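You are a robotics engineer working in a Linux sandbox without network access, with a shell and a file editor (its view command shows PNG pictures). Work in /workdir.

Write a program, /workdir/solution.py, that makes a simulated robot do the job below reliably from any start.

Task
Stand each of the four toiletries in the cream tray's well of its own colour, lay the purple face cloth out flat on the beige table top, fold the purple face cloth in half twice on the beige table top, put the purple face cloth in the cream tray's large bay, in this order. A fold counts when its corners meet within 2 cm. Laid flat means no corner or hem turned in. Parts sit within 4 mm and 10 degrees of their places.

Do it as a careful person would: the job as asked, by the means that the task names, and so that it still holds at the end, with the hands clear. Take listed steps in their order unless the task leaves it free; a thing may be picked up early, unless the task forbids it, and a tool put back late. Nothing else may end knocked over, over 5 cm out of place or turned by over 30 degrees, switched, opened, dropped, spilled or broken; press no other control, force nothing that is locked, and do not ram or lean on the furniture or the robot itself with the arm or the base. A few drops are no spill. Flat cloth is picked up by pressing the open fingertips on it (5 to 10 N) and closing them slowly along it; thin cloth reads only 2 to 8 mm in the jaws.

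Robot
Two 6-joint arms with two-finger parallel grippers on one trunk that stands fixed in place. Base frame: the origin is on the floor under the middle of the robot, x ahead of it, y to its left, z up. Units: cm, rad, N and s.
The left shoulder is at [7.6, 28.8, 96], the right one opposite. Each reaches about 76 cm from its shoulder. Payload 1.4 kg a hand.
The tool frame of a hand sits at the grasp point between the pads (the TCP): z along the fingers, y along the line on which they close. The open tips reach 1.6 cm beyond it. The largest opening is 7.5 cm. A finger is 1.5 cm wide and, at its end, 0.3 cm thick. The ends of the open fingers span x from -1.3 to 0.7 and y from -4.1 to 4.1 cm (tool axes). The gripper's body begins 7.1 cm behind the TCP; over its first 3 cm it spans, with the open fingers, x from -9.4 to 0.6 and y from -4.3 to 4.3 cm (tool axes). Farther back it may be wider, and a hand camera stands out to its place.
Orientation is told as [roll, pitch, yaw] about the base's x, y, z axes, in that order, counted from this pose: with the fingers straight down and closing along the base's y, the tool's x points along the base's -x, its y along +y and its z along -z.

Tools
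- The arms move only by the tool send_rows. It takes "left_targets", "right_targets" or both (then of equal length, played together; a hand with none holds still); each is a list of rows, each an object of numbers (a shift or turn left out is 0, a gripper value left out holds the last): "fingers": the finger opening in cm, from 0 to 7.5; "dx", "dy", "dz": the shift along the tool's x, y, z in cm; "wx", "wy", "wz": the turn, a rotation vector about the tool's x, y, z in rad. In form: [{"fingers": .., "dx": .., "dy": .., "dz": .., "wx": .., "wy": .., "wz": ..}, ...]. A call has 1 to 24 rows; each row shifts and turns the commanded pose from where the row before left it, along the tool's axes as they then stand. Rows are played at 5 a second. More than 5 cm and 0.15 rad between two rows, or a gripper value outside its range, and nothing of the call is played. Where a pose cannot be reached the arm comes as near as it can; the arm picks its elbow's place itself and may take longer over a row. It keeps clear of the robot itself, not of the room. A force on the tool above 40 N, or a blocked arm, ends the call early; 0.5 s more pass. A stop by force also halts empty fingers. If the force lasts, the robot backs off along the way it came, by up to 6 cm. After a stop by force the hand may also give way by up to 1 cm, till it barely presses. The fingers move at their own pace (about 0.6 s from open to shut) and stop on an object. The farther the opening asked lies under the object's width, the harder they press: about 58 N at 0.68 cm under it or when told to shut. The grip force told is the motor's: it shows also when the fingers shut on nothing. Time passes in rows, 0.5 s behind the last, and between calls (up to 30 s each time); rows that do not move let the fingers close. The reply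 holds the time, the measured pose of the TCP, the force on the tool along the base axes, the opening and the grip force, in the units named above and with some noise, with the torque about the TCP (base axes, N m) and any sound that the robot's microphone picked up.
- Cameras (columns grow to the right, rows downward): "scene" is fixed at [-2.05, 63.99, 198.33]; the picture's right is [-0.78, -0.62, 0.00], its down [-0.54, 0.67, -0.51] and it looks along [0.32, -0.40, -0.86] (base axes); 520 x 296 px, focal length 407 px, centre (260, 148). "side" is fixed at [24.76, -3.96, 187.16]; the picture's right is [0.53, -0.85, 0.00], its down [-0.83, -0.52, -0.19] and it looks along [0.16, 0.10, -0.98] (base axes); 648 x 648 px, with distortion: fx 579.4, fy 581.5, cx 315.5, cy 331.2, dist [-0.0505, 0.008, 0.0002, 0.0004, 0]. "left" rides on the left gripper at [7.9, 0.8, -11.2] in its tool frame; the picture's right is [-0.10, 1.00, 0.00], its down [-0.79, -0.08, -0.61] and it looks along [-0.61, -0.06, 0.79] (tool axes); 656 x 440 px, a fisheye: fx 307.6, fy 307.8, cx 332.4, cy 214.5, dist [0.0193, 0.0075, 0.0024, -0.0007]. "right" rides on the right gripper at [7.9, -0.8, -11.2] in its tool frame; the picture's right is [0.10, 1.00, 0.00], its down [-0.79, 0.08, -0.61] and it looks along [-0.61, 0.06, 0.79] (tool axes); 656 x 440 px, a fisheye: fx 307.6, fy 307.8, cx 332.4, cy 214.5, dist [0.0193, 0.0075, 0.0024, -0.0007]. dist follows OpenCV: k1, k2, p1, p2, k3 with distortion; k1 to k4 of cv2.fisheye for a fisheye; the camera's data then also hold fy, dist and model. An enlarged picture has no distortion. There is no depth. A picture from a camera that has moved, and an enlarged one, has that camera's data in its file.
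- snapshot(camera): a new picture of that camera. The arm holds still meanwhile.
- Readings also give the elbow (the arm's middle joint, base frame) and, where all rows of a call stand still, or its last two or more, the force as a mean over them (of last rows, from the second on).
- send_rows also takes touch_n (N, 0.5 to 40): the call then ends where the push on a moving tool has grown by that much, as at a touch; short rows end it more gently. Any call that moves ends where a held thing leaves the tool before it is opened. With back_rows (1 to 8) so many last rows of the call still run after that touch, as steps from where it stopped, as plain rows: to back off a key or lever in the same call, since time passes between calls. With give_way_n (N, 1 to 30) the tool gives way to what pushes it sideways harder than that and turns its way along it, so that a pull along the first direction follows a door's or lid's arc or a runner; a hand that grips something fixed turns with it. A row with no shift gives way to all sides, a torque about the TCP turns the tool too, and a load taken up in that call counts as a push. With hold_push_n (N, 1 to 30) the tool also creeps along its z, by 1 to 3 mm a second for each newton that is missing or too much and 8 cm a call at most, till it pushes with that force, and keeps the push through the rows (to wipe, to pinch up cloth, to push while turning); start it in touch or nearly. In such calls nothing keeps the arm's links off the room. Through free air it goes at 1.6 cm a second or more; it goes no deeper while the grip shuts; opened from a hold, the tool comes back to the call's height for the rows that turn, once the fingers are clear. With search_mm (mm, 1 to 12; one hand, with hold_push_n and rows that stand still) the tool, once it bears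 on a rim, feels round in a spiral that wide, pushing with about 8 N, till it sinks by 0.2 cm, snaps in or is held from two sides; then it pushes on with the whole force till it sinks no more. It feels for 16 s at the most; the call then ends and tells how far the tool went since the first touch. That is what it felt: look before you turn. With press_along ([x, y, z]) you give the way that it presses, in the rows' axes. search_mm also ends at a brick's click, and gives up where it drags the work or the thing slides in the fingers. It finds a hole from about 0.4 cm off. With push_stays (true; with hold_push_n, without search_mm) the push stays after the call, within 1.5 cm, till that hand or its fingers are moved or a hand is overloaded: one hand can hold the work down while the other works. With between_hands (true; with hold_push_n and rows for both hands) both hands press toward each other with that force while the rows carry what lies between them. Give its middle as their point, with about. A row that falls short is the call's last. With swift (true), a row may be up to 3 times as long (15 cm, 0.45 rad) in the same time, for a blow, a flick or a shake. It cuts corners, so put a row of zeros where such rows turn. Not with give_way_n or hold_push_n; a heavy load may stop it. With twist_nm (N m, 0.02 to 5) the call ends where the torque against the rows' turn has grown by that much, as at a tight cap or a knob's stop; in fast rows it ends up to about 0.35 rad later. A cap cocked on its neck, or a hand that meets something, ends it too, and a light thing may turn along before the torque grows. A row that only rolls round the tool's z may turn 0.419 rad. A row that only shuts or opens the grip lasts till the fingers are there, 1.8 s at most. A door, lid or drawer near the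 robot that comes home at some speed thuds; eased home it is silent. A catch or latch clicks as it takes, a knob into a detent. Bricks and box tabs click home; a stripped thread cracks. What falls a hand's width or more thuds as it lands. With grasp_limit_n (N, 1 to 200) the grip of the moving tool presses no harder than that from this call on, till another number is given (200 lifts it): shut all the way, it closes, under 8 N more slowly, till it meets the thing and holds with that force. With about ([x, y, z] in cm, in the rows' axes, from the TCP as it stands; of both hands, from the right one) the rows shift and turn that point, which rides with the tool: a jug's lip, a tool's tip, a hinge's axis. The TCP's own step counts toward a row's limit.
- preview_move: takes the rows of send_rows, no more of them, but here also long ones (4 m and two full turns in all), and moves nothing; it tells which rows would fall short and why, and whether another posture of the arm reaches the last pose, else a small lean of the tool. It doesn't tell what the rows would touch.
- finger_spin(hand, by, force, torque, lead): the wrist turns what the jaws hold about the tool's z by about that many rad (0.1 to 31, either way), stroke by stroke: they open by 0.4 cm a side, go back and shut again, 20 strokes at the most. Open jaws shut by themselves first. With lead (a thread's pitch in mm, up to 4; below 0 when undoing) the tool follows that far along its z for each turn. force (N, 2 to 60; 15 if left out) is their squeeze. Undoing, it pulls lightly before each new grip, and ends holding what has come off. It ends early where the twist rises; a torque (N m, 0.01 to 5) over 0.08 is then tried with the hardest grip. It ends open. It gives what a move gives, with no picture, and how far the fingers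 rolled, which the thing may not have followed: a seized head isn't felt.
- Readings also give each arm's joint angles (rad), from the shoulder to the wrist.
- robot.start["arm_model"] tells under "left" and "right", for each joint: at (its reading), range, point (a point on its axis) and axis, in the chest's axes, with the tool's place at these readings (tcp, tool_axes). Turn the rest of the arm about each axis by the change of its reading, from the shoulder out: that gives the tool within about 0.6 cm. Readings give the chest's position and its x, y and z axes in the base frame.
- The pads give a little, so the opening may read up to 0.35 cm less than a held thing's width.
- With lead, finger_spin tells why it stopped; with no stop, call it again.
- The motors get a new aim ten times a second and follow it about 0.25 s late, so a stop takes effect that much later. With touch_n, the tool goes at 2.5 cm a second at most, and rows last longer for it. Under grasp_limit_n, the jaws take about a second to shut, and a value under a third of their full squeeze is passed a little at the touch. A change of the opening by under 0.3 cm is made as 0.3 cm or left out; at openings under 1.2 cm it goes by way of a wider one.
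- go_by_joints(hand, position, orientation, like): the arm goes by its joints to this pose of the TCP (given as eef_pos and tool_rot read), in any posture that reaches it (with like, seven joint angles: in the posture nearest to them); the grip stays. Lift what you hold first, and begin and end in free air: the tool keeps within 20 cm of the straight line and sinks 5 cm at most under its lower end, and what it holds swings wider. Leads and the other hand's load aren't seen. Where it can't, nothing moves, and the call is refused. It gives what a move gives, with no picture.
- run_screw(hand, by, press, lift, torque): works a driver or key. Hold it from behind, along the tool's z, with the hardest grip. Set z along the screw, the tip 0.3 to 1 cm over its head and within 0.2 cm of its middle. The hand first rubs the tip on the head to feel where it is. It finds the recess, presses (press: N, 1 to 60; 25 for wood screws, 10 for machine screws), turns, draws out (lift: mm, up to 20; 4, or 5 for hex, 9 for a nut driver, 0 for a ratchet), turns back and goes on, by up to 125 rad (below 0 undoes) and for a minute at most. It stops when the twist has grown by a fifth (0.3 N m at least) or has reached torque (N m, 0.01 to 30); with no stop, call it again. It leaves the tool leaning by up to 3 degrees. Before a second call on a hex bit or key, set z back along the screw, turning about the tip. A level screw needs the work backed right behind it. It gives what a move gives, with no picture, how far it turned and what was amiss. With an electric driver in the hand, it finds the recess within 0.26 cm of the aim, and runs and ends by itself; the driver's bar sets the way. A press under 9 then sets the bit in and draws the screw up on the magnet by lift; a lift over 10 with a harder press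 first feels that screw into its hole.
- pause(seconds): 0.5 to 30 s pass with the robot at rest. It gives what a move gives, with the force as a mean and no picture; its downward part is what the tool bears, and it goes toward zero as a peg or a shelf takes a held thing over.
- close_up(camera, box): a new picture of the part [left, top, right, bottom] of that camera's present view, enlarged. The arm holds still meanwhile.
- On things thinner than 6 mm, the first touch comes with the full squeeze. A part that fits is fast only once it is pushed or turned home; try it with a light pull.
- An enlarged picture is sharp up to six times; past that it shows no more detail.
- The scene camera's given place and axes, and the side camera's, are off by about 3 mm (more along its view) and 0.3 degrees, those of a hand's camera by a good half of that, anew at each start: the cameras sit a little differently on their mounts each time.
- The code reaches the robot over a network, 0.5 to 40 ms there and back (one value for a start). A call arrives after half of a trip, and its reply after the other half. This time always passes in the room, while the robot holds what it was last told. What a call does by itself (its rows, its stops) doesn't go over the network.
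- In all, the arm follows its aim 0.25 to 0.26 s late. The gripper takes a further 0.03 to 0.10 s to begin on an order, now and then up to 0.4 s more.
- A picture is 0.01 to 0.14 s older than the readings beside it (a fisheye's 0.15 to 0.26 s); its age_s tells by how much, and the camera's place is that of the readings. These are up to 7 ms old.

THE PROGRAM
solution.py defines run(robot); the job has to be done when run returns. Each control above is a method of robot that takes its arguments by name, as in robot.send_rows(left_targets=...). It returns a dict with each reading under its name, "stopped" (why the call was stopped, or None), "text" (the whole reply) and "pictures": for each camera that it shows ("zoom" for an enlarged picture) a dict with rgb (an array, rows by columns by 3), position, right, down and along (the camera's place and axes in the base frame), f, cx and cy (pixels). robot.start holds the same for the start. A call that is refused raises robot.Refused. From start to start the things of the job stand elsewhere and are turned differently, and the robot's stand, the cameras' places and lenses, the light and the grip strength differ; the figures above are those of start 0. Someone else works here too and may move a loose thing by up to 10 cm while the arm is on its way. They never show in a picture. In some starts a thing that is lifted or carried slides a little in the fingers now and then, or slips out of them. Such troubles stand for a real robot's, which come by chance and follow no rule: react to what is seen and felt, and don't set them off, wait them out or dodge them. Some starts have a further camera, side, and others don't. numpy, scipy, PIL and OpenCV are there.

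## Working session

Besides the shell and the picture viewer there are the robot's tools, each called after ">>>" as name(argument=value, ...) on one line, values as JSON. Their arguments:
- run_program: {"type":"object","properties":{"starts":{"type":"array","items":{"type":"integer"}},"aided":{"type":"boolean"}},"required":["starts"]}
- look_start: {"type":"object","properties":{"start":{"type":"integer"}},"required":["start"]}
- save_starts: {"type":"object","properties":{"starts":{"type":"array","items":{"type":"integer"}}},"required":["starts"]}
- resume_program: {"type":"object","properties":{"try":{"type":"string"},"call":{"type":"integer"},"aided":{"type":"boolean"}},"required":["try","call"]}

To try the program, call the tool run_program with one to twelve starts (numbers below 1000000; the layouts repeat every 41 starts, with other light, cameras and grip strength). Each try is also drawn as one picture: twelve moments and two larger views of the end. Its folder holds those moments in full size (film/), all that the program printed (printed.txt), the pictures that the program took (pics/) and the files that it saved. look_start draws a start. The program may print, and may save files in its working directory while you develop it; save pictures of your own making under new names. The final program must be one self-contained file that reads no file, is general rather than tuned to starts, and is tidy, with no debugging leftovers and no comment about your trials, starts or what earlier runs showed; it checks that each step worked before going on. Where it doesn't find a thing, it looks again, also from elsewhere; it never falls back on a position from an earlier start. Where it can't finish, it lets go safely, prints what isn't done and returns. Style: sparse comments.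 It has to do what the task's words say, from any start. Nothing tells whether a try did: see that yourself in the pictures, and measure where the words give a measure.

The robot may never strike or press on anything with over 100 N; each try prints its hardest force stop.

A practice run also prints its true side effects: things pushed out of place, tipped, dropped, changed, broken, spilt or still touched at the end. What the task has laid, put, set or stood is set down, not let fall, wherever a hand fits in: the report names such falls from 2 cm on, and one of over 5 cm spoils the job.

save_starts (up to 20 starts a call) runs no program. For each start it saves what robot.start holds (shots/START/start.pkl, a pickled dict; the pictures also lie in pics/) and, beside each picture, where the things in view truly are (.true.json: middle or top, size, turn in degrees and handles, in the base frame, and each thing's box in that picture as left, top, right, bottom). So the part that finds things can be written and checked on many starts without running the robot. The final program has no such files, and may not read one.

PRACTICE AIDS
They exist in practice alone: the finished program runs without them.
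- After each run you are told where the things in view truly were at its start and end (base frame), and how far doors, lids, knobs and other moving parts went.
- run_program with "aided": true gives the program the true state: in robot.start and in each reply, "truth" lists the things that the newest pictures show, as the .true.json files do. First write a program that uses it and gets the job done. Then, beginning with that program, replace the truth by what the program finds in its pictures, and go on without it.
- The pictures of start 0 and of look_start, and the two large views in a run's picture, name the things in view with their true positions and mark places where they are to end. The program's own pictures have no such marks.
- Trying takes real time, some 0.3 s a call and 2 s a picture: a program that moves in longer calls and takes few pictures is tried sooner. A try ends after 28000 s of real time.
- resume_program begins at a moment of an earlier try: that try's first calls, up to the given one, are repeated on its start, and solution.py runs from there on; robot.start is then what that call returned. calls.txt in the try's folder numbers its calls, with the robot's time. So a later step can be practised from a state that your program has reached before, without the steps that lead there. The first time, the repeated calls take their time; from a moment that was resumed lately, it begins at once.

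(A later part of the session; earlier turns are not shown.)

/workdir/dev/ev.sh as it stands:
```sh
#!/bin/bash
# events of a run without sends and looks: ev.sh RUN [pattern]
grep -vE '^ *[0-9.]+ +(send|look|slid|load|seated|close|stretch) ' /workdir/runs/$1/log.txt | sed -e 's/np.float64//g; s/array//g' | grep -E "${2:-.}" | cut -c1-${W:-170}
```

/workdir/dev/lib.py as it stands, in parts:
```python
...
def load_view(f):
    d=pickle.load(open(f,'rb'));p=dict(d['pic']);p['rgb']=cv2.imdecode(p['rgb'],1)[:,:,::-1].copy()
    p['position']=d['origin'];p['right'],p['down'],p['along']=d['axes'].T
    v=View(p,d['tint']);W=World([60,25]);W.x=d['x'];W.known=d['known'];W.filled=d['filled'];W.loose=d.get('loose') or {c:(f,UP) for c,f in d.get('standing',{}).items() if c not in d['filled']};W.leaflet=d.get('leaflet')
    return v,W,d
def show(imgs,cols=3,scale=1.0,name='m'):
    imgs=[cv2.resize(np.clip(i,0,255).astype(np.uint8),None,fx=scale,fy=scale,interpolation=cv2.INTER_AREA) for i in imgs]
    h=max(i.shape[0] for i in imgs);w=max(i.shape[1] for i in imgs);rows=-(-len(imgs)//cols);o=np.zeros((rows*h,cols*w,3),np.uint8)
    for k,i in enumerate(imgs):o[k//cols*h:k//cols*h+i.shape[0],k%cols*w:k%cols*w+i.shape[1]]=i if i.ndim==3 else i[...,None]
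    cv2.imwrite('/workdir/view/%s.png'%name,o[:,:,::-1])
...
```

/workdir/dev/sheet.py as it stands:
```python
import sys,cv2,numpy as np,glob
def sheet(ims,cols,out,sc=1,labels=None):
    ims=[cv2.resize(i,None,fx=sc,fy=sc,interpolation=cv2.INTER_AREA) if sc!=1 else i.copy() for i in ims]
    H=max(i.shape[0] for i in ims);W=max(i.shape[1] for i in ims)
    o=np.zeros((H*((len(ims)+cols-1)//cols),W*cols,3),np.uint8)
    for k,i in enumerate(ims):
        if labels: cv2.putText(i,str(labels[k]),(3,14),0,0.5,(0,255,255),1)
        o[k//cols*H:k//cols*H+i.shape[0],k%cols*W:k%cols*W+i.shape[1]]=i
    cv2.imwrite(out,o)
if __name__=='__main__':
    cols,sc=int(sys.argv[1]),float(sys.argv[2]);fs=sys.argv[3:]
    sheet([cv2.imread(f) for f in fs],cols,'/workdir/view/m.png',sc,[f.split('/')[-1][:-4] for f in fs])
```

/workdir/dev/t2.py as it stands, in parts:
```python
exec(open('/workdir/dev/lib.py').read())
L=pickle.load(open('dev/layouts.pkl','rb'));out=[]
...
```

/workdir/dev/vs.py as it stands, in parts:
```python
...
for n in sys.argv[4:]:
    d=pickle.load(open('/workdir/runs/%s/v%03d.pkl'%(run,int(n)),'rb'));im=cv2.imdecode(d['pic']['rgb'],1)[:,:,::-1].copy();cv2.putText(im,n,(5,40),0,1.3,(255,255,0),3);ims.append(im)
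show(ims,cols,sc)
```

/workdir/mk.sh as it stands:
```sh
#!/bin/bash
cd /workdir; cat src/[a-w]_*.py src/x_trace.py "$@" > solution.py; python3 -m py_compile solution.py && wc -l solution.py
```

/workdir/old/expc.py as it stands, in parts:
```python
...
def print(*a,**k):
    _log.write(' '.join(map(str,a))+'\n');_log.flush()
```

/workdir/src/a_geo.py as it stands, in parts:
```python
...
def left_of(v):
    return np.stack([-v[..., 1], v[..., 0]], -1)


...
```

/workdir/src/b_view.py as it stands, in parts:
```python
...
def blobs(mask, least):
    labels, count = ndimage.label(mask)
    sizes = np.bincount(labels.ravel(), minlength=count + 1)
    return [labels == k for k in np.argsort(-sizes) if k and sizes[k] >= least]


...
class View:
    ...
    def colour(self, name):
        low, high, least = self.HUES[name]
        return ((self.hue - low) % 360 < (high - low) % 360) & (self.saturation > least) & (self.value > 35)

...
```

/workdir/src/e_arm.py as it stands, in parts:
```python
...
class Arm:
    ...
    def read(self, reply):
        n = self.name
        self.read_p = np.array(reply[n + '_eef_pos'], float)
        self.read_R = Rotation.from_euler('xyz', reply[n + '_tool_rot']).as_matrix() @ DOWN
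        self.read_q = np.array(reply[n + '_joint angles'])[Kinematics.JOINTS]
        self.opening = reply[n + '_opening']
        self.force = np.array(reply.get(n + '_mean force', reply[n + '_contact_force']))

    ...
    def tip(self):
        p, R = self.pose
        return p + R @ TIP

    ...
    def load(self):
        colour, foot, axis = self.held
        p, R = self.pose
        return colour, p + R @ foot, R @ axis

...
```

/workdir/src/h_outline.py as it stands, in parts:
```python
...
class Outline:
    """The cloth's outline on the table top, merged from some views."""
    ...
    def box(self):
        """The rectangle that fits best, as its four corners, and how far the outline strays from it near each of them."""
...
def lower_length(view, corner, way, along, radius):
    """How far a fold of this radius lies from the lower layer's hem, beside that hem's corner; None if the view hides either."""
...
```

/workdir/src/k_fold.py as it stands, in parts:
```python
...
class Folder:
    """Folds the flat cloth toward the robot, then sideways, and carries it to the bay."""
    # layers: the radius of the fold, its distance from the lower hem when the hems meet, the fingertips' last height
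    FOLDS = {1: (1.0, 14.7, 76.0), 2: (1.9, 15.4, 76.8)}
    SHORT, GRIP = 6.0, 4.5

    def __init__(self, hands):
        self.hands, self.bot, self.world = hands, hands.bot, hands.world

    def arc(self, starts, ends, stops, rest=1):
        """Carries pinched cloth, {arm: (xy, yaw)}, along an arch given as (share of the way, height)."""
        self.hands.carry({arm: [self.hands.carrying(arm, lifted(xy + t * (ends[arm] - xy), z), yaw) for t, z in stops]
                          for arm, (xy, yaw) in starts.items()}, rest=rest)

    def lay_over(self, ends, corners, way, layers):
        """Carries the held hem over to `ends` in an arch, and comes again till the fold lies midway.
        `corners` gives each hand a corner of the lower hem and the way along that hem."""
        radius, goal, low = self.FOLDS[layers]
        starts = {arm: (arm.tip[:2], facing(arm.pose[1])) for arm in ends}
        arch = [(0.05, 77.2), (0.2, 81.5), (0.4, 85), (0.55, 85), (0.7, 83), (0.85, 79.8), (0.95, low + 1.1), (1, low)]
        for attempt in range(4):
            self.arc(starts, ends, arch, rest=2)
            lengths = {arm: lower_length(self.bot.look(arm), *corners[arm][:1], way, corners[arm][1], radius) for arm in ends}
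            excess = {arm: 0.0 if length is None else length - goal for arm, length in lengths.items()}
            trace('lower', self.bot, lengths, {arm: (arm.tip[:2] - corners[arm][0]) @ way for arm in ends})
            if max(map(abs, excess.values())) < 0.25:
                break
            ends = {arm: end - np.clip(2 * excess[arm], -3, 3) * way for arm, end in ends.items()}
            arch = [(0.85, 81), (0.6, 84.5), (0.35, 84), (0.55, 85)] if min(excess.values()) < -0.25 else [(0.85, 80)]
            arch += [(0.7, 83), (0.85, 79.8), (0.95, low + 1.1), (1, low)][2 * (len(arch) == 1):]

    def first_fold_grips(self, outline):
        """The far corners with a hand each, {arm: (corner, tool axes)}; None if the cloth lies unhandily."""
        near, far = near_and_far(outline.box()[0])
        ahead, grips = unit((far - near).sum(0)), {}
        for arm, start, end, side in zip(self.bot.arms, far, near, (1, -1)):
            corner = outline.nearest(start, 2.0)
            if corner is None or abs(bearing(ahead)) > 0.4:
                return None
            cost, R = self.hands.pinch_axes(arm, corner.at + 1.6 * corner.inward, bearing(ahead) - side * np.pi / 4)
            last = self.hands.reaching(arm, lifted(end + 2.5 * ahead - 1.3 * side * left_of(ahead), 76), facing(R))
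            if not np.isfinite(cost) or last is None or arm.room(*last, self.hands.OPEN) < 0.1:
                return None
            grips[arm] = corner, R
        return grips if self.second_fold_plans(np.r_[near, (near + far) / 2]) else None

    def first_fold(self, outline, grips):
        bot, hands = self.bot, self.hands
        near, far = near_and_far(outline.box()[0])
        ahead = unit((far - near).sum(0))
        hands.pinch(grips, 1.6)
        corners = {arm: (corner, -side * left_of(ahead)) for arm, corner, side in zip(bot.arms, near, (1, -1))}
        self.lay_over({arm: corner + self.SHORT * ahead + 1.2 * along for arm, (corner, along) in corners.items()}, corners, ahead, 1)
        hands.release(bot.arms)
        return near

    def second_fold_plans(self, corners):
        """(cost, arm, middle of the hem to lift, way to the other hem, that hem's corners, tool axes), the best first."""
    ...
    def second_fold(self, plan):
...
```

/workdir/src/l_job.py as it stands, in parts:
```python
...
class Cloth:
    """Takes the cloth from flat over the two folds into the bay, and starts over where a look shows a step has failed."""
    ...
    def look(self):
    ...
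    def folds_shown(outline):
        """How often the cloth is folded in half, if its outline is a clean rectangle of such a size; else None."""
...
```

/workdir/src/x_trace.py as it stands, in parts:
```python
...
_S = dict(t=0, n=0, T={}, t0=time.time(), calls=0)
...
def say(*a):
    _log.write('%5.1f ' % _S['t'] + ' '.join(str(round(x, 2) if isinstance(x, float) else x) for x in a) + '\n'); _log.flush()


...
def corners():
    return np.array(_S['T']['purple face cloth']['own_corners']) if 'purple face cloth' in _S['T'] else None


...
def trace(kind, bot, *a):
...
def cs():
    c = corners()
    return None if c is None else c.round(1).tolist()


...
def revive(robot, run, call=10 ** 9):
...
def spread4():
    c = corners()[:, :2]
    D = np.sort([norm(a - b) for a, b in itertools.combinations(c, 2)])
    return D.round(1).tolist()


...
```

View /workdir/view/m.png

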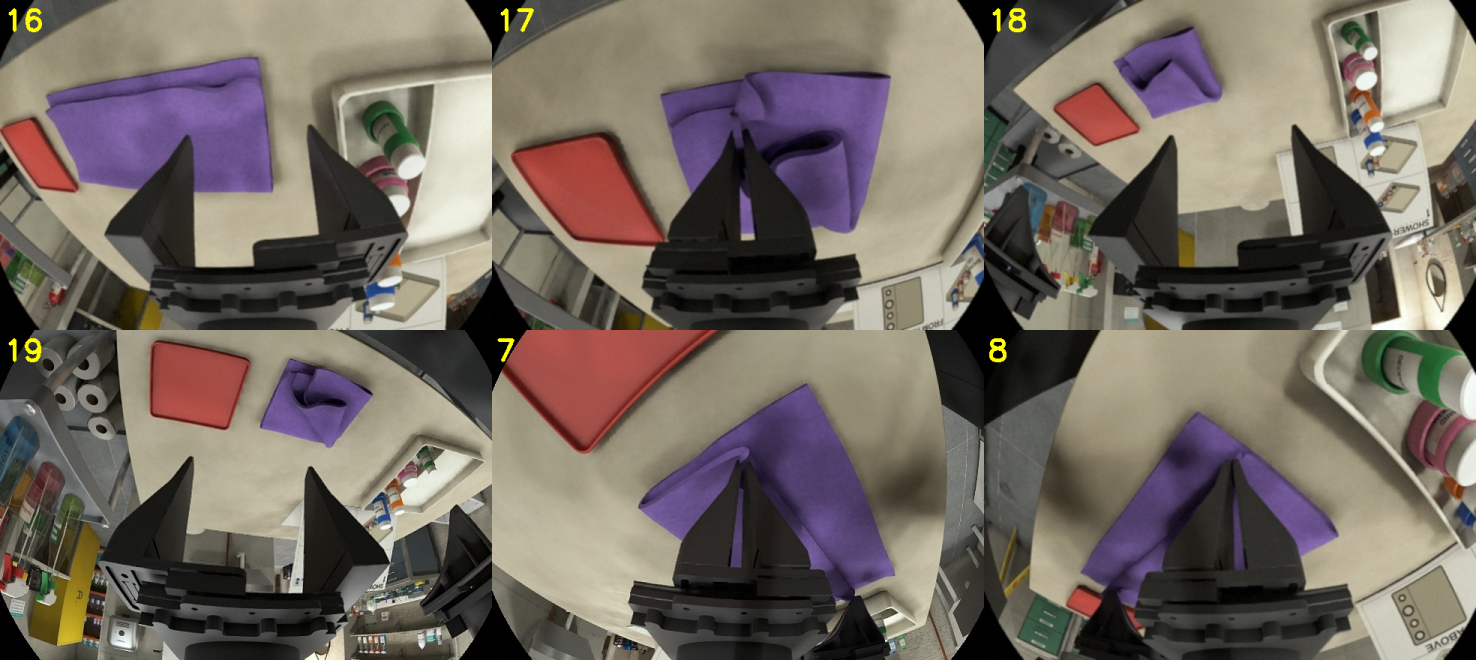

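```bash
cd /workdir && for r in runs/02[3-7]*; do r=$(basename $r); echo "== $r"; W=190 dev/ev.sh $r 'OUTLINE.*area 0\.(2[5-9]|3[0-2]|5[0-5])|SCOOP|laid|FILM' | sed 's/seen [0-9.]* //' | head -9; done
```

```text
== 023_start6
329.6 OUTLINE 1 area 0.28 open 0.27 [[29.2, 16.5, 75.0], [30.3, 17.2, 75.2], [29.9, 14.5, 76.7], [28.8, 17.4, 74.5]]
347.4 FILM 6 {'centre': [33.4, 10.6, 88.6], 'top_z': 100.4, 'own_corners': [[34.0, 11.1, 99.6], [34.8, 11.8, 99.4], [33.5, 10.6, 100.4], [23.6, 17.8, 76.3]], 'lies_open': 0.16}
351.1 FILM 7 {'centre': [45.6, 37.8, 89.2], 'top_z': 101.3, 'own_corners': [[46.0, 38.3, 100.4], [46.6, 39.2, 100.4], [45.6, 37.6, 101.2], [33.7, 36.3, 76.6]], 'lies_open': 0.15}
== 024_start6
305.0 OUTLINE 1 area 0.53 open 0.52 [[28.9, 14.2, 75.4], [28.4, -14.1, 76.0], [27.2, -14.4, 74.6], [28.4, 15.1, 74.5]]
== 025_start0
== 025_start21
439.1  laid [('l', [-0.1, -0.3, 76.0]), ('r', [0.1, 0.7, 76.0])] [[31.2, 33.2, 75.9], [32.6, 6.3, 74.9], [28.7, 4.9, 74.7], [29.3, 34.2, 74.3]]
444.0 OUTLINE 29 area 0.54 open 0.52 [[28.6, 34.1, 75.3], [26.0, 6.0, 74.9], [28.8, 4.9, 74.5], [29.3, 34.1, 74.3]] call 281
460.2  SCOOP left 0.6 shift -0.1 facing -5 lean 0 [-1.  2. 12.] [[29.5, 34.5, 76.0], [26.2, 6.6, 74.9], [29.0, 5.5, 74.5], [30.3, 34.5, 74.4]]
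465.7  laid [('l', [-0.3, -0.3, 76.7])] [[26.2, 8.5, 78.2], [26.1, 6.2, 74.9], [28.8, 5.2, 74.4], [28.6, 12.8, 80.4]]
475.6 OUTLINE 31 area 0.29 open 0.29 [[25.9, 7.4, 74.9], [26.1, 6.3, 75.0], [28.9, 5.2, 74.4], [25.4, 10.9, 75.9]] call 298
513.0 OUTLINE 33 area 0.31 open 0.3 [[43.8, 11.2, 74.8], [39.2, 18.3, 76.5], [49.7, 20.3, 75.4], [43.8, 13.2, 74.3]] call 313
== 025_start27
== 025_start34
== 025_start5
271.7 OUTLINE 3 area 0.54 open 0.53 [[58.8, -5.2, 74.3], [60.1, -20.8, 74.3], [37.6, -1.8, 74.4], [45.2, 9.6, 74.4]] call 200
413.2  laid [('l', [0.5, -0.8, 75.7]), ('r', [0.4, 0.7, 76.0])] [[32.4, -16.7, 75.7], [29.5, -18.4, 74.3], [29.0, 11.1, 74.5], [32.5, 9.6, 75.3]]
418.1 OUTLINE 20 area 0.54 open 0.53 [[27.0, -18.0, 74.7], [29.7, -18.5, 74.3], [27.9, 10.6, 74.4], [25.0, 9.6, 75.0]] call 275
430.7  SCOOP right 0.41 shift -0.08 facing 4 lean 20 [-2. -2.  7.] [[27.1, -18.1, 74.7], [29.7, -18.5, 74.3], [29.6, 10.3, 74.7], [26.5, 10.6, 74.9]]
437.6 OUTLINE 21 area 0.55 open 0.54 [[27.1, -18.1, 74.7], [29.7, -18.5, 74.3], [28.3, 10.8, 74.3], [25.3, 10.3, 75.0]] call 287
450.7  SCOOP right 0.41 shift -0.01 facing 5 lean 20 [-1.  1.  8.] [[27.0, -17.8, 74.7], [29.7, -18.2, 74.3], [29.6, 10.3, 74.5], [26.8, 11.0, 74.9]]
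457.7 OUTLINE 22 area 0.54 open 0.53 [[27.0, -17.5, 74.7], [29.7, -17.9, 74.3], [28.5, 11.3, 74.3], [25.5, 10.9, 75.0]] call 299
477.9 OUTLINE 25 area 0.54 open 0.53 [[28.3, -18.9, 74.9], [29.1, -18.1, 74.3], [27.6, 10.7, 74.3], [24.5, 9.7, 75.0]] call 312
511.5 OUTLINE 28 area 0.53 open 0.5 [[27.8, -18.0, 74.8], [29.5, -16.2, 74.3], [30.7, -1.3, 74.3], [28.8, 10.6, 74.3]] call 327
== 025_start6
354.9  laid [('l', [0.1, -0.3, 75.9]), ('r', [0.2, 0.0, 75.8])] [[30.3, 13.0, 76.0], [32.3, -15.1, 75.4], [27.7, -15.0, 74.7], [27.3, 14.2, 74.8]]
360.3 OUTLINE 13 area 0.53 open 0.51 [[26.5, 13.5, 74.7], [25.4, -15.0, 74.3], [27.5, -15.4, 74.4], [27.1, 14.0, 74.5]] call 212
371.8  SCOOP right 0.68 shift 0.05 facing -2 lean 0 [-0. -3. 12.] [[26.7, 12.7, 74.7], [27.6, -15.9, 74.3], [29.7, -15.4, 74.7], [27.3, 13.3, 74.5]]
377.6  laid [('r', [-0.5, -0.2, 76.6])] [[26.7, 13.1, 74.7], [27.0, 8.2, 80.7], [29.3, 7.7, 78.8], [27.3, 13.6, 74.5]]
383.5 OUTLINE 15 area 0.28 open 0.28 [[26.7, 13.1, 74.7], [26.0, 13.0, 75.6], [28.5, 10.9, 76.6], [27.3, 13.6, 74.5]] call 227
537.0  laid [('l', [0.3, -0.5, 75.7]), ('r', [0.4, 0.9, 75.7])] [[31.9, 12.7, 75.4], [31.8, -13.2, 75.2], [28.2, -14.9, 74.4], [28.7, 14.2, 74.5]]
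541.9 OUTLINE 36 area 0.53 open 0.51 [[28.4, 14.1, 75.3], [25.0, -13.0, 75.1], [27.6, -14.4, 74.3], [28.8, 14.4, 74.4]] call 324
553.7  SCOOP right 0.7 shift 0.04 facing -7 lean 0 [-2. -4. 13.] [[28.7, 13.5, 75.3], [26.1, -12.9, 76.9], [29.0, -14.0, 76.1], [29.1, 13.8, 74.4]]
559.4  laid [('r', [0.1, -0.3, 76.7])] [[28.7, 13.7, 75.3], [28.5, 12.5, 76.8], [30.7, 10.3, 78.9], [29.1, 14.0, 74.4]]
== 026_start5
409.1 FILM 4 {'centre': [44.9, -3.7, 74.3], 'top_z': 75.5, 'own_corners': [[57.2, -16.0, 74.2], [30.2, -18.7, 74.3], [30.2, 11.2, 74.5], [57.2, 9.8, 74.3]], 'lies_open': 0.98}
411.0 FILM 5 {'centre': [43.5, -3.6, 75.7], 'top_z': 81.8, 'own_corners': [[52.1, -16.1, 80.6], [30.2, -18.7, 74.3], [30.1, 11.2, 74.5], [52.0, 9.8, 80.1]], 'lies_open': 0.8}
412.8 FILM 6 {'centre': [40.0, -3.5, 77.5], 'top_z': 86.3, 'own_corners': [[43.3, -16.2, 84.2], [30.2, -18.6, 74.3], [29.9, 11.2, 74.5], [43.2, 9.9, 84.5]], 'lies_open': 0.52}
414.0 FILM 7 {'centre': [38.6, -3.4, 76.8], 'top_z': 84.3, 'own_corners': [[39.7, -16.3, 82.2], [30.2, -18.6, 74.3], [29.9, 11.2, 74.5], [39.6, 10.0, 82.5]], 'lies_open': 0.51}
415.4 FILM 8 {'centre': [37.1, -3.4, 75.5], 'top_z': 80.8, 'own_corners': [[36.0, -16.2, 78.9], [30.2, -18.6, 74.3], [29.9, 11.2, 74.5], [35.8, 10.2, 79.0]], 'lies_open': 0.47}
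416.6 FILM 9 {'centre': [36.2, -3.4, 75.0], 'top_z': 78.6, 'own_corners': [[33.4, -16.3, 76.8], [30.2, -18.6, 74.3], [29.7, 11.3, 74.5], [33.4, 10.2, 76.8]], 'lies_open': 0.46}
417.6 FILM 10 {'centre': [35.6, -3.3, 74.8], 'top_z': 77.5, 'own_corners': [[32.4, -16.3, 75.6], [30.0, -18.6, 74.3], [28.9, 11.1, 74.5], [32.3, 10.1, 75.8]], 'lies_open': 0.45}
419.3 FILM 11 {'centre': [35.4, -3.3, 74.8], 'top_z': 76.5, 'own_corners': [[32.4, -16.9, 75.6], [29.8, -18.1, 74.3], [28.9, 10.8, 74.3], [32.2, 11.0, 75.3]], 'lies_open': 0.46}
420.5 FILM 12 {'centre': [35.4, -3.3, 74.9], 'top_z': 77.0, 'own_corners': [[32.3, -17.2, 77.0], [29.8, -18.1, 74.3], [28.9, 10.8, 74.3], [32.2, 11.3, 75.4]], 'lies_open': 0.46}
== 027_start5
```

```bash
cd /workdir && rm -rf view/lock*
python3 - <<'EOF'
import re
s=open('src/k_fold.py').read()
s=s.replace("FOLDS = {1: (1.0, 14.7, 76.0), 2: (1.9, 15.4, 76.8)}","FOLDS = {1: (1.0, 13.75, 76.0), 2: (1.9, 15.4, 76.8)}")
s=s.replace("SHORT, GRIP = 6.0, 4.5","SHORT, GRIP, BIAS = 3.5, 7.2, 0.0")
s=s.replace("if max(map(abs, excess.values())) < 0.25:","if max(map(abs, excess.values())) < 0.45:")
s=s.replace("corner + self.SHORT * ahead + 1.2 * along for","corner + self.SHORT * ahead + 1.2 * along + self.BIAS * left_of(ahead) for")
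s=s.replace("""            arch = [(0.85, 81), (0.6, 84.5), (0.35, 84), (0.55, 85)] if min(excess.values()) < -0.25 else [(0.85, 80)]
            arch += [(0.7, 83), (0.85, 79.8), (0.95, low + 1.1), (1, low)][2 * (len(arch) == 1):]
""","""            arch = [(0.85, 81), (0.6, 84.5), (0.4, 85)] + arch[-5:]
""")
open('src/k_fold.py','w').write(s)
EOF
cat > src/y_lab.py <<'EOF'


def run(robot):
    bot = revive(robot, '025_start6', 197); L, Rr = bot.arms
    cloth = Cloth(bot, np.array([42.5, 1.0])); hands, folder = cloth.hands, cloth.folder
    folder.BIAS = -1.5
    try:
        o = cloth.look(); grips = folder.first_fold_grips(o)
        folder.first_fold(o, grips); say('F1', _S['calls'], cs())
        cloth.centre = cloth.centre - [7, 0]
        o = cloth.look(); cloth.folds_shown(o)
        plans = [p for p in folder.second_fold_plans(o.box()[0]) if p[3][1] < 0]; say([(p[0], p[1].name) for p in plans])
        folder.second_fold(plans[0]); say('F2', _S['calls'], cs(), spread4())
        cloth.centre = cloth.centre + 7 * plans[0][3]
        o = cloth.look(); cloth.folds_shown(o)
    except Exception:
        print(traceback.format_exc()[-300:])
EOF
./mk.sh src/y_lab.py
```

```text
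2376 solution.py
```

>>> resume_program(try="025_start6", call=197, aided=true)

```text
start 6: the program ran to its end; ended at 352 s after 10 calls; force stops 0; side effects: kit cloth is still touched; picture: runs/032_start6/film.png
truly, at the start (base frame, cm): cream shower kit tray middle [43.0, 37.5, 75.7], turned -79.0 degrees; shower gel bottle middle [40.8, -32.5, 79.8], turned -90.0 degrees; shampoo bottle middle [40.9, -24.5, 79.3], turned -90.0 degrees; hand cream jar middle [32.9, -24.4, 76.9], turned -90.0 degrees; deodorant stick middle [32.8, -32.4, 78.1], turned -90.0 degrees; purple face cloth middle [61.6, -26.5, 75.9], its own corners [[61.2, -25.7, 74.2], [68.8, -16.4, 74.3], [60.4, -35.8, 74.3], [46.8, -27.6, 74.4]], 36% lying open; beige table top top [59.5, 18.0, 74.0], turned -90.0 degrees; cream tray's large bay top [42.2, 41.7, 74.4], turned -79.0 degrees; glass cleaner trigger middle [39.4, -58.6, 108.2], turned to -0.0 degrees (shut 0.0, open 20.0); glass cleaner spray middle [42.8, -59.0, 99.0], turned -6.0 degrees; descaler trigger middle [40.1, -69.2, 108.2], turned to -0.0 degrees (shut 0.0, open 20.0); descaler spray middle [43.4, -68.5, 99.0], turned 13.0 degrees; sanitiser trigger middle [52.4, -57.8, 108.2], turned to -0.0 degrees (shut 0.0, open 20.0); sanitiser spray middle [55.8, -58.1, 99.0], turned -5.0 degrees; red toiletry tray middle [36.9, -28.5, 74.6], turned -90.0 degrees; degreaser trigger middle [53.0, -67.6, 108.2], turned to -0.0 degrees (shut 0.0, open 20.0)
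truly, at the end (base frame, cm): cream shower kit tray middle [43.0, 37.5, 75.7], turned -79.0 degrees; shower gel bottle middle [55.9, 29.8, 79.8], turned 4.0 degrees; shampoo bottle middle [48.6, 28.3, 79.3], turned -9.0 degrees; hand cream jar middle [41.2, 27.0, 76.9], turned -91.0 degrees; deodorant stick middle [33.6, 25.6, 78.1], turned -1.0 degrees; purple face cloth middle [42.4, 1.2, 75.0], its own corners [[49.1, 14.1, 82.7], [58.4, -10.0, 74.3], [29.4, -14.7, 74.5], [27.6, 14.4, 74.9]], 86% lying open; beige table top top [59.5, 18.0, 74.0], turned -90.0 degrees; cream tray's large bay top [42.2, 41.7, 74.4], turned -79.0 degrees; red toiletry tray middle [36.9, -28.5, 74.6], turned -90.0 degrees; leaflet middle [74.4, 28.7, 87.3], turned -87.0 degrees
truly, parts that move: glass cleaner trigger turns from 0 (shut) to 20 (open) degrees: -0 at the start, -0 to -0 on the way, -0 at the end; descaler trigger turns from 0 (shut) to 20 (open) degrees: -0 at the start, -0 to -0 on the way, -0 at the end; sanitiser trigger turns from 0 (shut) to 20 (open) degrees: -0 at the start, -0 to -0 on the way, -0 at the end; degreaser trigger turns from 0 (shut) to 20 (open) degrees: -0 at the start, -0 to -0 on the way, -0 at the end
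^^^^^^^^^^
                      for arm, (xy, yaw) in starts.items()}, rest=rest)
                      ^^^^^^^^^^^^^^^^^^^^^^^^^^^^^^^^^^^^^^^^^^^^^^^^^
  File "solution.py", line 1775, in carry
    raise Trouble('the cloth has left the fingers')
<run_path>.Trouble: the cloth has left the fingers
```

```bash
cd /workdir; for r in $(ls runs | tail -1); do echo $r; W=260 dev/ev.sh $r; done
```

```text
032_start6
340.6 OUTLINE 1 seen 1.0 area 0.99 open 0.97 [[56.4, 16.7, 74.7], [57.7, -13.0, 74.4], [28.5, -14.3, 74.5], [27.7, 14.3, 74.9]] call 3
350.1  PINCH [('l', 0.23, [-0.2, -0.7, 74.2], [3.0, -1.0, 7.0], -41, 15), ('r', 0.34, [0.0, 0.6, 74.5], [-1.0, -0.0, 6.0], 49, 25)]
```

```bash
cd /workdir && tail -5 runs/031_start6/log.txt | cut -c1-260; tail -5 runs/032_start6/log.txt | cut -c1-260; grep -n -B3 'TROUBLE.*left the' runs/025_start*/log.txt | cut -c1-250 | head -40; tail -3 runs/032_start6/calls.txt | cut -c1-400
```

```text
346.5   send 7 [('l', 3, [55.25, 16.34, 78.42], 3.46, [1.0, 0.0, 0.0]), ('r', 3, [56.13, -12.76, 78.32], 3.51, [2.0, -1.0, -0.0])] 
348.2   send 8 [('l', 6, [54.8, 16.24, 75.69], 3.46, [4.0, -0.0, 8.0]), ('r', 6, [56.23, -12.52, 75.8], 3.51, [6.0, 1.0, 5.0])] 
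349.4   send 9 [('l', 2, [54.49, 15.66, 75.69], 0.26, [1.0, -1.0, 8.0]), ('r', 2, [56.12, -12.06, 75.76], 0.31, [2.0, 1.0, 6.0])] 
349.4  PINCH [('l', 0.26, [-0.5, -0.6, 74.2], [1.0, -1.0, 8.0], -41, 15), ('r', 0.31, [0.1, 0.6, 74.5], [2.0, 1.0, 6.0], 49, 25)]
352.1   send 10 [('l', 20, [46.73, 14.72, 85.86], 0.26, [-5.0, 1.0, -1.0]), ('r', 20, [48.01, -12.13, 85.87], 0.0, [3.0, 2.0, 1.0])] stopped in row 10 (right hand): the held thing left the tool; the commanded pose is now the measured one
347.1   send 7 [('l', 3, [55.11, 16.32, 78.33], 3.46, [-11.0, 2.0, 0.0]), ('r', 3, [55.97, -12.74, 78.04], 3.51, [-8.0, -3.0, 0.0])] 
348.9   send 8 [('l', 6, [54.99, 16.16, 75.69], 3.46, [3.0, -0.0, 7.0]), ('r', 6, [56.28, -12.62, 75.77], 3.51, [0.0, -0.0, 7.0])] 
350.1   send 9 [('l', 2, [54.74, 15.54, 75.68], 0.23, [3.0, -1.0, 7.0]), ('r', 2, [56.11, -12.1, 75.76], 0.34, [-1.0, -0.0, 6.0])] 
350.1  PINCH [('l', 0.23, [-0.2, -0.7, 74.2], [3.0, -1.0, 7.0], -41, 15), ('r', 0.34, [0.0, 0.6, 74.5], [-1.0, -0.0, 6.0], 49, 25)]
352.4   send 10 [('l', 20, [48.87, 14.37, 84.05], 0.23, [-5.0, 1.0, -1.0]), ('r', 20, [50.02, -12.5, 83.88], 0.0, [-10.0, -4.0, -0.0])] stopped in row 8 (right hand): the held thing left the tool; the commanded pose is now the measured one
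runs/025_start5/log.txt-400-470.7   send 305 [('l', 2, [27.44, 10.01, 75.95], 0.63, [0.0, -0.0, 16.0]), ('r', 2, [28.6, -16.47, 75.8], 0.7, [-1.0, -1.0, 19.0])] 
runs/025_start5/log.txt-401-470.7  PINCH [('l', 0.63, [0.6, 0.3, 74.4], [0.0, -0.0, 16.0], -44, 0), ('r', 0.7, [0.2, -0.3, 74.2], [-1.0, -1.0, 19.0], 32, 0)]
runs/025_start5/log.txt-402-472.0   send 306 [('l', 19, [28.33, 10.28, 80.77], 0.0, [-0.0, 0.0, -1.0]), ('r', 19, [29.11, -16.71, 80.8], 0.33, [-1.0, 0.0, -1.0])] stopped in row 4 (left hand): the held thing left the tool; the commanded pose is now t
runs/025_start5/log.txt:403:472.0 TROUBLE 306 the cloth has left the fingers 
--
runs/025_start6/log.txt-199-276.4   send 164 [('r', 2, [48.36, -28.06, 75.75], 0.23, [1.0, -0.0, 9.0])] 
runs/025_start6/log.txt-200-276.4  PINCH [('r', 0.23, [-0.1, -0.0, 74.2], [1.0, -0.0, 9.0], 3, 0)]
runs/025_start6/log.txt-201-278.2   send 165 [('r', 17, [47.8, -24.05, 77.75], 0.0, [1.0, 1.0, 1.0])] stopped in row 4 (right hand): the held thing left the tool; the commanded pose is now the measured one
runs/025_start6/log.txt:202:278.2 TROUBLE 165 the cloth has left the fingers 
--
runs/025_start6/log.txt-352-461.6   send 270 [('l', 2, [38.49, 4.7, 75.76], 0.29, [0.0, -0.0, 9.0])] 
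runs/025_start6/log.txt-353-461.6  PINCH [('l', 0.29, [0.1, 0.0, 74.2], [0.0, -0.0, 9.0], -37, 0)]
runs/025_start6/log.txt-354-463.3   send 271 [('l', 17, [38.75, 5.29, 80.34], 0.0, [0.0, -0.0, 0.0]), ('r', 17, [46.81, -18.41, 80.62], 0.39, [0.0, -1.0, 0.0])] stopped in row 3 (left hand): the held thing left the tool; the commanded pose is now the
runs/025_start6/log.txt:355:463.3 TROUBLE 271 the cloth has left the fingers 
--
runs/025_start6/log.txt-400-514.3   send 303 [('l', 2, [54.98, 12.44, 75.72], 0.31, [-1.0, 0.0, 6.0])] 
runs/025_start6/log.txt-401-514.3  PINCH [('l', 0.31, [0.1, -0.3, 74.4], [-1.0, 0.0, 6.0], -46, 20)]
runs/025_start6/log.txt-402-516.0   send 304 [('l', 14, [52.96, 12.38, 78.59], 0.0, [2.0, -1.0, -1.0]), ('r', 14, [53.67, -14.12, 79.14], 0.0, [1.0, -1.0, -0.0])] stopped in row 3 (left hand): the held thing left the tool; the commanded pose is now t
runs/025_start6/log.txt:403:516.0 TROUBLE 304 the cloth has left the fingers 
205 348.9 s send_rows
206 350.1 s send_rows
207 352.4 s send_rows
```

```bash
cd /workdir && grep -E ' 35[3-9]\.' runs/030_start6/calls.txt; grep -E '^35[3-9]' runs/030_start6/log.txt | cut -c1-150; cat > src/y_lab.py <<'EOF'


def run(robot):
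    bot = revive(robot, '030_start6', 14); L, Rr = bot.arms
    cloth = Cloth(bot, np.array([42.5, 1.0])); hands, folder = cloth.hands, cloth.folder
    o = Outline.__new__(Outline); o.ring = pickle.load(open('/workdir/runs/030_start6/o01.pkl', 'rb'))['ring']
    folder.BIAS = -1.5
    try:
        hands.pinch = lambda *a: None
        folder.first_fold(o, None); say('F1', _S['calls'], cs())
        cloth.centre = cloth.centre - [7, 0]
        o = cloth.look(); cloth.folds_shown(o)
        plans = [p for p in folder.second_fold_plans(o.box()[0]) if p[3][1] < 0]; say([(p[0], p[1].name) for p in plans])
        folder.second_fold(plans[0]); say('F2', _S['calls'], cs(), spread4())
        cloth.centre = cloth.centre + 7 * plans[0][3]
        o = cloth.look(); cloth.folds_shown(o)
    except Exception:
        print(traceback.format_exc()[-300:])
EOF
./mk.sh src/y_lab.py
```

```text
210 354.3 s send_rows
211 355.4 s send_rows
354.3   send 13 [('r', 6, [56.71, -11.37, 75.72], 3.46, [2.0, 0.0, 7.0])] 
355.4   send 14 [('r', 2, [56.51, -11.02, 75.68], 0.34, [1.0, 0.0, 7.0])] 
355.4  PINCH [('r', 0.34, [0.1, 0.5, 74.4], [1.0, 0.0, 7.0], 49, 25)]
2377 solution.py
```

>>> resume_program(try="030_start6", call=211, aided=true)

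```text
start 6: the program ran to its end; ended at 404 s after 30 calls; force stops 0; side effects: none; picture: runs/033_start6/film.png
truly, at the start (base frame, cm): cream shower kit tray middle [43.0, 37.5, 75.7], turned -79.0 degrees; shower gel bottle middle [40.8, -32.5, 79.8], turned -90.0 degrees; shampoo bottle middle [40.9, -24.5, 79.3], turned -90.0 degrees; hand cream jar middle [32.9, -24.4, 76.9], turned -90.0 degrees; deodorant stick middle [32.8, -32.4, 78.1], turned -90.0 degrees; purple face cloth middle [61.6, -26.5, 75.9], its own corners [[61.2, -25.7, 74.2], [68.8, -16.4, 74.3], [60.4, -35.8, 74.3], [46.8, -27.6, 74.4]], 36% lying open; beige table top top [59.5, 18.0, 74.0], turned -90.0 degrees; cream tray's large bay top [42.2, 41.7, 74.4], turned -79.0 degrees; glass cleaner trigger middle [39.4, -58.6, 108.2], turned to -0.0 degrees (shut 0.0, open 20.0); glass cleaner spray middle [42.8, -59.0, 99.0], turned -6.0 degrees; descaler trigger middle [40.1, -69.2, 108.2], turned to -0.0 degrees (shut 0.0, open 20.0); descaler spray middle [43.4, -68.5, 99.0], turned 13.0 degrees; sanitiser trigger middle [52.4, -57.8, 108.2], turned to -0.0 degrees (shut 0.0, open 20.0); sanitiser spray middle [55.8, -58.1, 99.0], turned -5.0 degrees; red toiletry tray middle [36.9, -28.5, 74.6], turned -90.0 degrees; degreaser trigger middle [53.0, -67.6, 108.2], turned to -0.0 degrees (shut 0.0, open 20.0)
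truly, at the end (base frame, cm): cream shower kit tray middle [43.0, 37.5, 75.7], turned -79.0 degrees; shower gel bottle middle [55.9, 29.8, 79.8], turned 4.0 degrees; shampoo bottle middle [48.6, 28.3, 79.3], turned -9.0 degrees; hand cream jar middle [41.2, 27.0, 76.9], turned -91.0 degrees; deodorant stick middle [33.6, 25.6, 78.1], turned -1.0 degrees; purple face cloth middle [30.6, -8.4, 75.3], its own corners [[23.0, -14.4, 76.3], [24.1, -14.9, 75.6], [22.0, -14.1, 74.5], [21.9, -12.3, 75.5]], 27% lying open; beige table top top [59.5, 18.0, 74.0], turned -90.0 degrees; cream tray's large bay top [42.2, 41.7, 74.4], turned -79.0 degrees; red toiletry tray middle [36.9, -28.5, 74.6], turned -90.0 degrees; glass cleaner trigger middle [39.4, -58.6, 108.2], turned to -0.0 degrees (shut 0.0, open 20.0); glass cleaner spray middle [42.8, -59.0, 99.0], turned -6.0 degrees
truly, parts that move: glass cleaner trigger turns from 0 (shut) to 20 (open) degrees: -0 at the start, -0 to -0 on the way, -0 at the end; descaler trigger turns from 0 (shut) to 20 (open) degrees: -0 at the start, -0 to -0 on the way, -0 at the end; sanitiser trigger turns from 0 (shut) to 20 (open) degrees: -0 at the start, -0 to -0 on the way, -0 at the end; degreaser trigger turns from 0 (shut) to 20 (open) degrees: -0 at the start, -0 to -0 on the way, -0 at the end
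```

```bash
cd /workdir; for r in $(ls runs | tail -1); do echo $r; W=260 dev/ev.sh $r; done
```

```text
033_start6
360.2  LOWER 3 [('l', 15.45, 3.4, 0.23), ('r', 14.65, 3.6, 0.31)] view 2 [[32.1, 11.9, 74.8], [32.6, -14.6, 74.8], [26.6, -15.4, 74.5], [28.4, 12.3, 76.7]]
365.9  LOWER 6 [('l', 14.29, 0.0, 0.23), ('r', 14.05, 1.2, 0.31)] view 4 [[28.8, 11.5, 74.6], [30.3, -14.8, 74.7], [24.7, -15.5, 74.5], [26.7, 13.2, 74.9]]
371.4  LOWER 9 [('l', 14.19, -1.1, 0.23), ('r', None, 0.7, 0.31)] view 6 [[27.8, 11.5, 74.6], [29.8, -14.9, 74.7], [23.6, -15.5, 74.5], [25.7, 13.0, 74.9]]
374.3 F1 11 [[27.2, 13.6, 75.1], [24.3, -15.2, 76.1], [22.0, -14.6, 74.5], [26.4, 14.2, 74.9]]
377.1 OUTLINE 1 seen 1.0 area 0.55 open 0.52 [[27.2, 13.6, 75.1], [24.3, -15.2, 76.1], [22.0, -14.6, 74.5], [26.4, 14.2, 74.9]] call 14
377.1 shape 14 [15.27 16.07 29.69 30.38] [0.22 0.97 0.28 0.45] 0.55
377.1 [((3.5613601091522895), 'left')]
388.5  SCOOP left 0.65 shift 0.05 facing -8 lean 0 [-0.  3. 12.] [[27.6, 12.7, 76.2], [24.4, -14.5, 76.1], [22.1, -13.8, 74.5], [27.5, 13.9, 75.5]]
392.9  LOWER 23 [('l', 15.9, 5.0, 0.44)] view 10 [[23.6, -11.1, 78.7], [24.3, -14.7, 76.1], [22.0, -14.1, 74.5], [25.2, -9.0, 80.7]]
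397.6  LOWER 25 [('l', 15.35, 4.1, 0.44)] view 11 [[23.3, -12.1, 78.6], [24.3, -14.8, 76.1], [22.0, -14.1, 74.5], [25.3, -9.4, 80.8]]
400.5 F2 27 [[23.0, -14.4, 76.3], [24.1, -14.9, 75.6], [22.0, -14.1, 74.5], [21.9, -12.3, 75.5]] [1.0, 1.2, 1.8, 2.2, 2.4, 3.4]
403.8 OUTLINE 2 seen 1.0 area 0.28 open 0.27 [[23.0, -14.4, 76.3], [24.1, -14.9, 75.6], [22.0, -14.1, 74.5], [21.9, -12.3, 75.5]] call 30
403.8 shape 30 [14.38 15.59 16.12 16.2 ] [0.42 0.76 0.37 0.32] 0.28
```

```bash
cd /workdir && cat > dev/crop.py <<'EOF'
# crop.py RUN SIZE COLS n n n : logged views cropped about the purple cloth
exec(open('/workdir/dev/lib.py').read())
run,size,cols=sys.argv[1],int(sys.argv[2]),int(sys.argv[3]);ims=[]
for n in sys.argv[4:]:
    r=run
    if ':' in n:r,n=n.split(':');r=glob.glob('/workdir/runs/%s*'%r)[0].split('/')[-1]
    v,W,d=load_view('/workdir/runs/%s/v%03d.pkl'%(r,int(n)));m=blobs(v.colour('purple'),50);m=sum(m[:2])>0
    y,x=np.nonzero(m);h=int(max(np.ptp(x),np.ptp(y))/2+8);c=(x.min()+x.max())//2,(y.min()+y.max())//2
    im=cv2.getRectSubPix(v.raw,(2*h,2*h),(float(c[0]),float(c[1])));im=cv2.resize(im,(size,size),interpolation=cv2.INTER_CUBIC)[::-1,::-1]
    im=np.clip(im*1.35,0,255).astype(np.uint8).copy()
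    cv2.putText(im,r[:3]+':'+n,(5,25),0,.8,(255,255,0),2);ims.append(im)
show(ims,cols,1)
EOF
python3 dev/crop.py 033_start6 400 3 7 9 10 11 12 13
```

```text
(no output)
```

View /workdir/view/m.png

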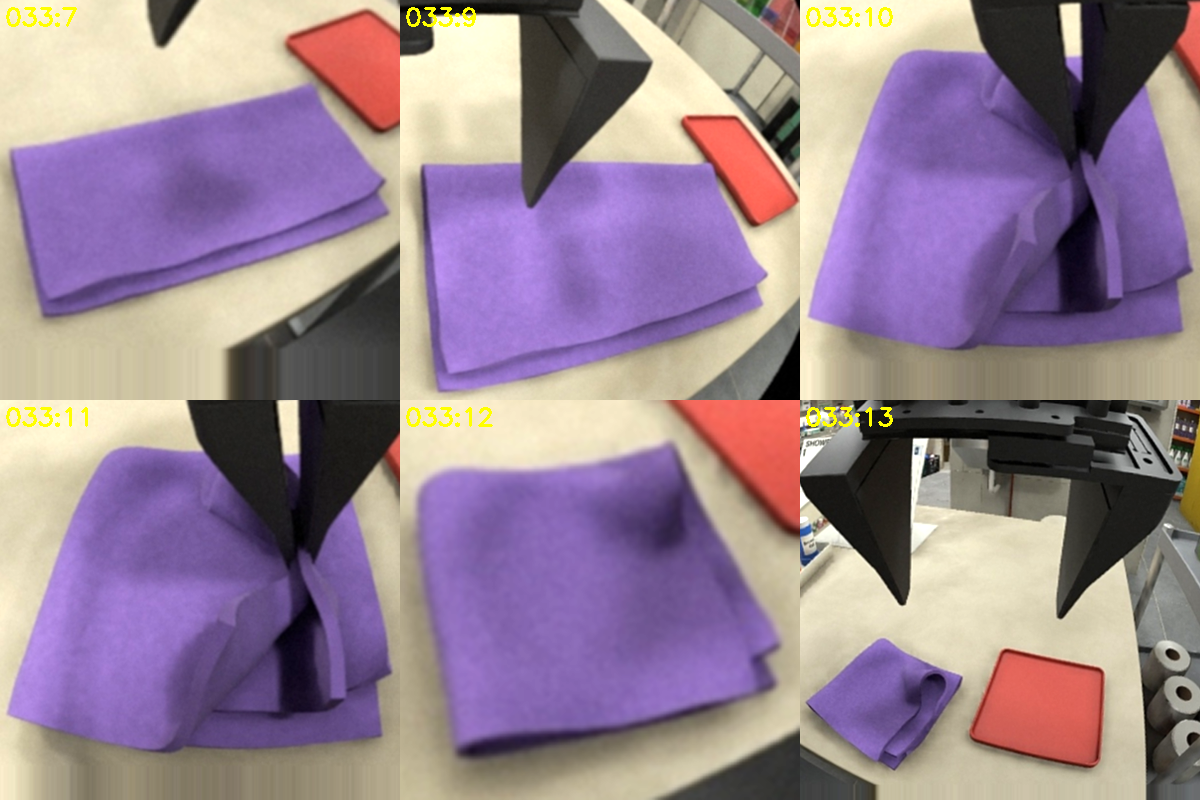

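```bash
cd /workdir && python3 - <<'EOF'
s=open('src/k_fold.py').read()
a=s.index("        arch = [(0.05, 77.2)"); b=s.index("    def first_fold_grips")
s=s[:a]+"""        arch = [(0.05, 77.2), (0.2, 81.5), (0.4, 85), (0.58, 86), (0.78, 84.5), (0.92, 81.5), (1, low + 2.5)]
        for attempt in range(4):
            self.arc(starts, ends, arch, rest=2)
            lengths = {arm: lower_length(self.bot.look(arm), *corners[arm][:1], way, corners[arm][1], radius) for arm in ends}
            excess = {arm: 0.0 if length is None else length - goal for arm, length in lengths.items()}
            trace('lower', self.bot, lengths, {arm: (arm.tip[:2] - corners[arm][0]) @ way for arm in ends})
            if max(map(abs, excess.values())) < 0.4 or attempt == 3:
                break
            ends = {arm: end - np.clip(1.8 * excess[arm], -3, 3) * way for arm, end in ends.items()}
            arch = [(0.85, 82), (0.6, 85), (0.4, 85), (0.58, 86), (0.78, 84.5)] * int(min(excess.values()) < -0.4) + arch[-2:]
        self.arc(starts, ends, [(1, low)], rest=2)
        trace('lower', self.bot, {arm: lower_length(self.bot.look(arm), *corners[arm][:1], way, corners[arm][1], radius) for arm in ends}, {arm: (arm.tip[:2] - corners[arm][0]) @ way for arm in ends})

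"""+s[b:]
s=s.replace("FOLDS = {1: (1.0, 13.75, 76.0), 2: (1.9, 15.4, 76.8)}","FOLDS = {1: (1.0, 14.0, 76.4), 2: (1.9, 15.4, 76.8)}").replace("SHORT, GRIP, BIAS = 3.5,","SHORT, GRIP, BIAS = 4.5,")
open('src/k_fold.py','w').write(s)
EOF
cat > src/y_lab.py <<'EOF'


def run(robot):
    bot = revive(robot, '030_start6', 14); L, Rr = bot.arms
    cloth = Cloth(bot, np.array([42.5, 1.0])); hands, folder = cloth.hands, cloth.folder
    o = Outline.__new__(Outline); o.ring = pickle.load(open('/workdir/runs/030_start6/o01.pkl', 'rb'))['ring']
    try:
        hands.pinch = lambda *a: None
        folder.first_fold(o, None); say('F1', _S['calls'], cs())
        cloth.centre = cloth.centre - [7, 0]
        o = cloth.look(); cloth.folds_shown(o)
    except Exception:
        print(traceback.format_exc()[-300:])
EOF
./mk.sh src/y_lab.py
```

```text
2374 solution.py
```

>>> resume_program(try="030_start6", call=211, aided=true)

```text
start 6: the program ran to its end; ended at 368 s after 11 calls; force stops 0; side effects: none; picture: runs/034_start6/film.png
truly, at the start (base frame, cm): cream shower kit tray middle [43.0, 37.5, 75.7], turned -79.0 degrees; shower gel bottle middle [40.8, -32.5, 79.8], turned -90.0 degrees; shampoo bottle middle [40.9, -24.5, 79.3], turned -90.0 degrees; hand cream jar middle [32.9, -24.4, 76.9], turned -90.0 degrees; deodorant stick middle [32.8, -32.4, 78.1], turned -90.0 degrees; purple face cloth middle [61.6, -26.5, 75.9], its own corners [[61.2, -25.7, 74.2], [68.8, -16.4, 74.3], [60.4, -35.8, 74.3], [46.8, -27.6, 74.4]], 36% lying open; beige table top top [59.5, 18.0, 74.0], turned -90.0 degrees; cream tray's large bay top [42.2, 41.7, 74.4], turned -79.0 degrees; glass cleaner trigger middle [39.4, -58.6, 108.2], turned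 to -0.0 degrees (shut 0.0, open 20.0); glass cleaner spray middle [42.8, -59.0, 99.0], turned -6.0 degrees; descaler trigger middle [40.1, -69.2, 108.2], turned to -0.0 degrees (shut 0.0, open 20.0); descaler spray middle [43.4, -68.5, 99.0], turned 13.0 degrees; sanitiser trigger middle [52.4, -57.8, 108.2], turned to -0.0 degrees (shut 0.0, open 20.0); sanitiser spray middle [55.8, -58.1, 99.0], turned -5.0 degrees; red toiletry tray middle [36.9, -28.5, 74.6], turned -90.0 degrees; degreaser trigger middle [53.0, -67.6, 108.2], turned to -0.0 degrees (shut 0.0, open 20.0)
truly, at the end (base frame, cm): cream shower kit tray middle [43.0, 37.5, 75.7], turned -79.0 degrees; shower gel bottle middle [55.9, 29.8, 79.8], turned 4.0 degrees; shampoo bottle middle [48.6, 28.3, 79.3], turned -9.0 degrees; hand cream jar middle [41.2, 27.0, 76.9], turned -91.0 degrees; deodorant stick middle [33.6, 25.6, 78.1], turned -1.0 degrees; purple face cloth middle [34.6, -0.2, 74.7], its own corners [[26.6, 13.5, 75.2], [27.9, -13.9, 76.0], [28.5, -14.7, 74.4], [26.3, 13.5, 74.7]], 50% lying open; beige table top top [59.5, 18.0, 74.0], turned -90.0 degrees; cream tray's large bay top [42.2, 41.7, 74.4], turned -79.0 degrees; red toiletry tray middle [36.9, -28.5, 74.6], turned -90.0 degrees
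truly, parts that move: glass cleaner trigger turns from 0 (shut) to 20 (open) degrees: -0 at the start, -0 to -0 on the way, -0 at the end; descaler trigger turns from 0 (shut) to 20 (open) degrees: -0 at the start, -0 to -0 on the way, -0 at the end; sanitiser trigger turns from 0 (shut) to 20 (open) degrees: -0 at the start, -0 to -0 on the way, -0 at the end; degreaser trigger turns from 0 (shut) to 20 (open) degrees: -0 at the start, -0 to -0 on the way, -0 at the end
```

```bash
cd /workdir; for r in $(ls runs | tail -1); do echo $r; W=260 dev/ev.sh $r; done
```

```text
034_start6
360.2  LOWER 3 [('l', 14.37, 4.0, 0.26), ('r', 13.97, 4.2, 0.31)] view 2 [[32.6, 13.4, 77.3], [33.0, -13.2, 77.2], [29.0, -15.1, 74.5], [27.8, 14.3, 74.9]]
362.2  LOWER 6 [('l', 14.37, 3.8, 0.26), ('r', 13.9, 3.8, 0.31)] view 4 [[32.5, 13.4, 75.1], [32.7, -13.2, 75.1], [29.3, -15.2, 74.7], [27.8, 14.3, 74.9]]
365.1 F1 8 [[26.6, 13.5, 75.2], [27.9, -13.9, 76.0], [28.5, -14.7, 74.4], [26.3, 13.5, 74.7]]
368.0 OUTLINE 1 seen 1.0 area 0.52 open 0.5 [[26.6, 13.5, 75.2], [27.9, -13.9, 76.0], [28.5, -14.7, 74.4], [26.3, 13.5, 74.7]] call 11
368.0 shape 11 [14.81 15.82 28.56 29.99] [0.56 0.07 0.56 0.74] 0.52
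```

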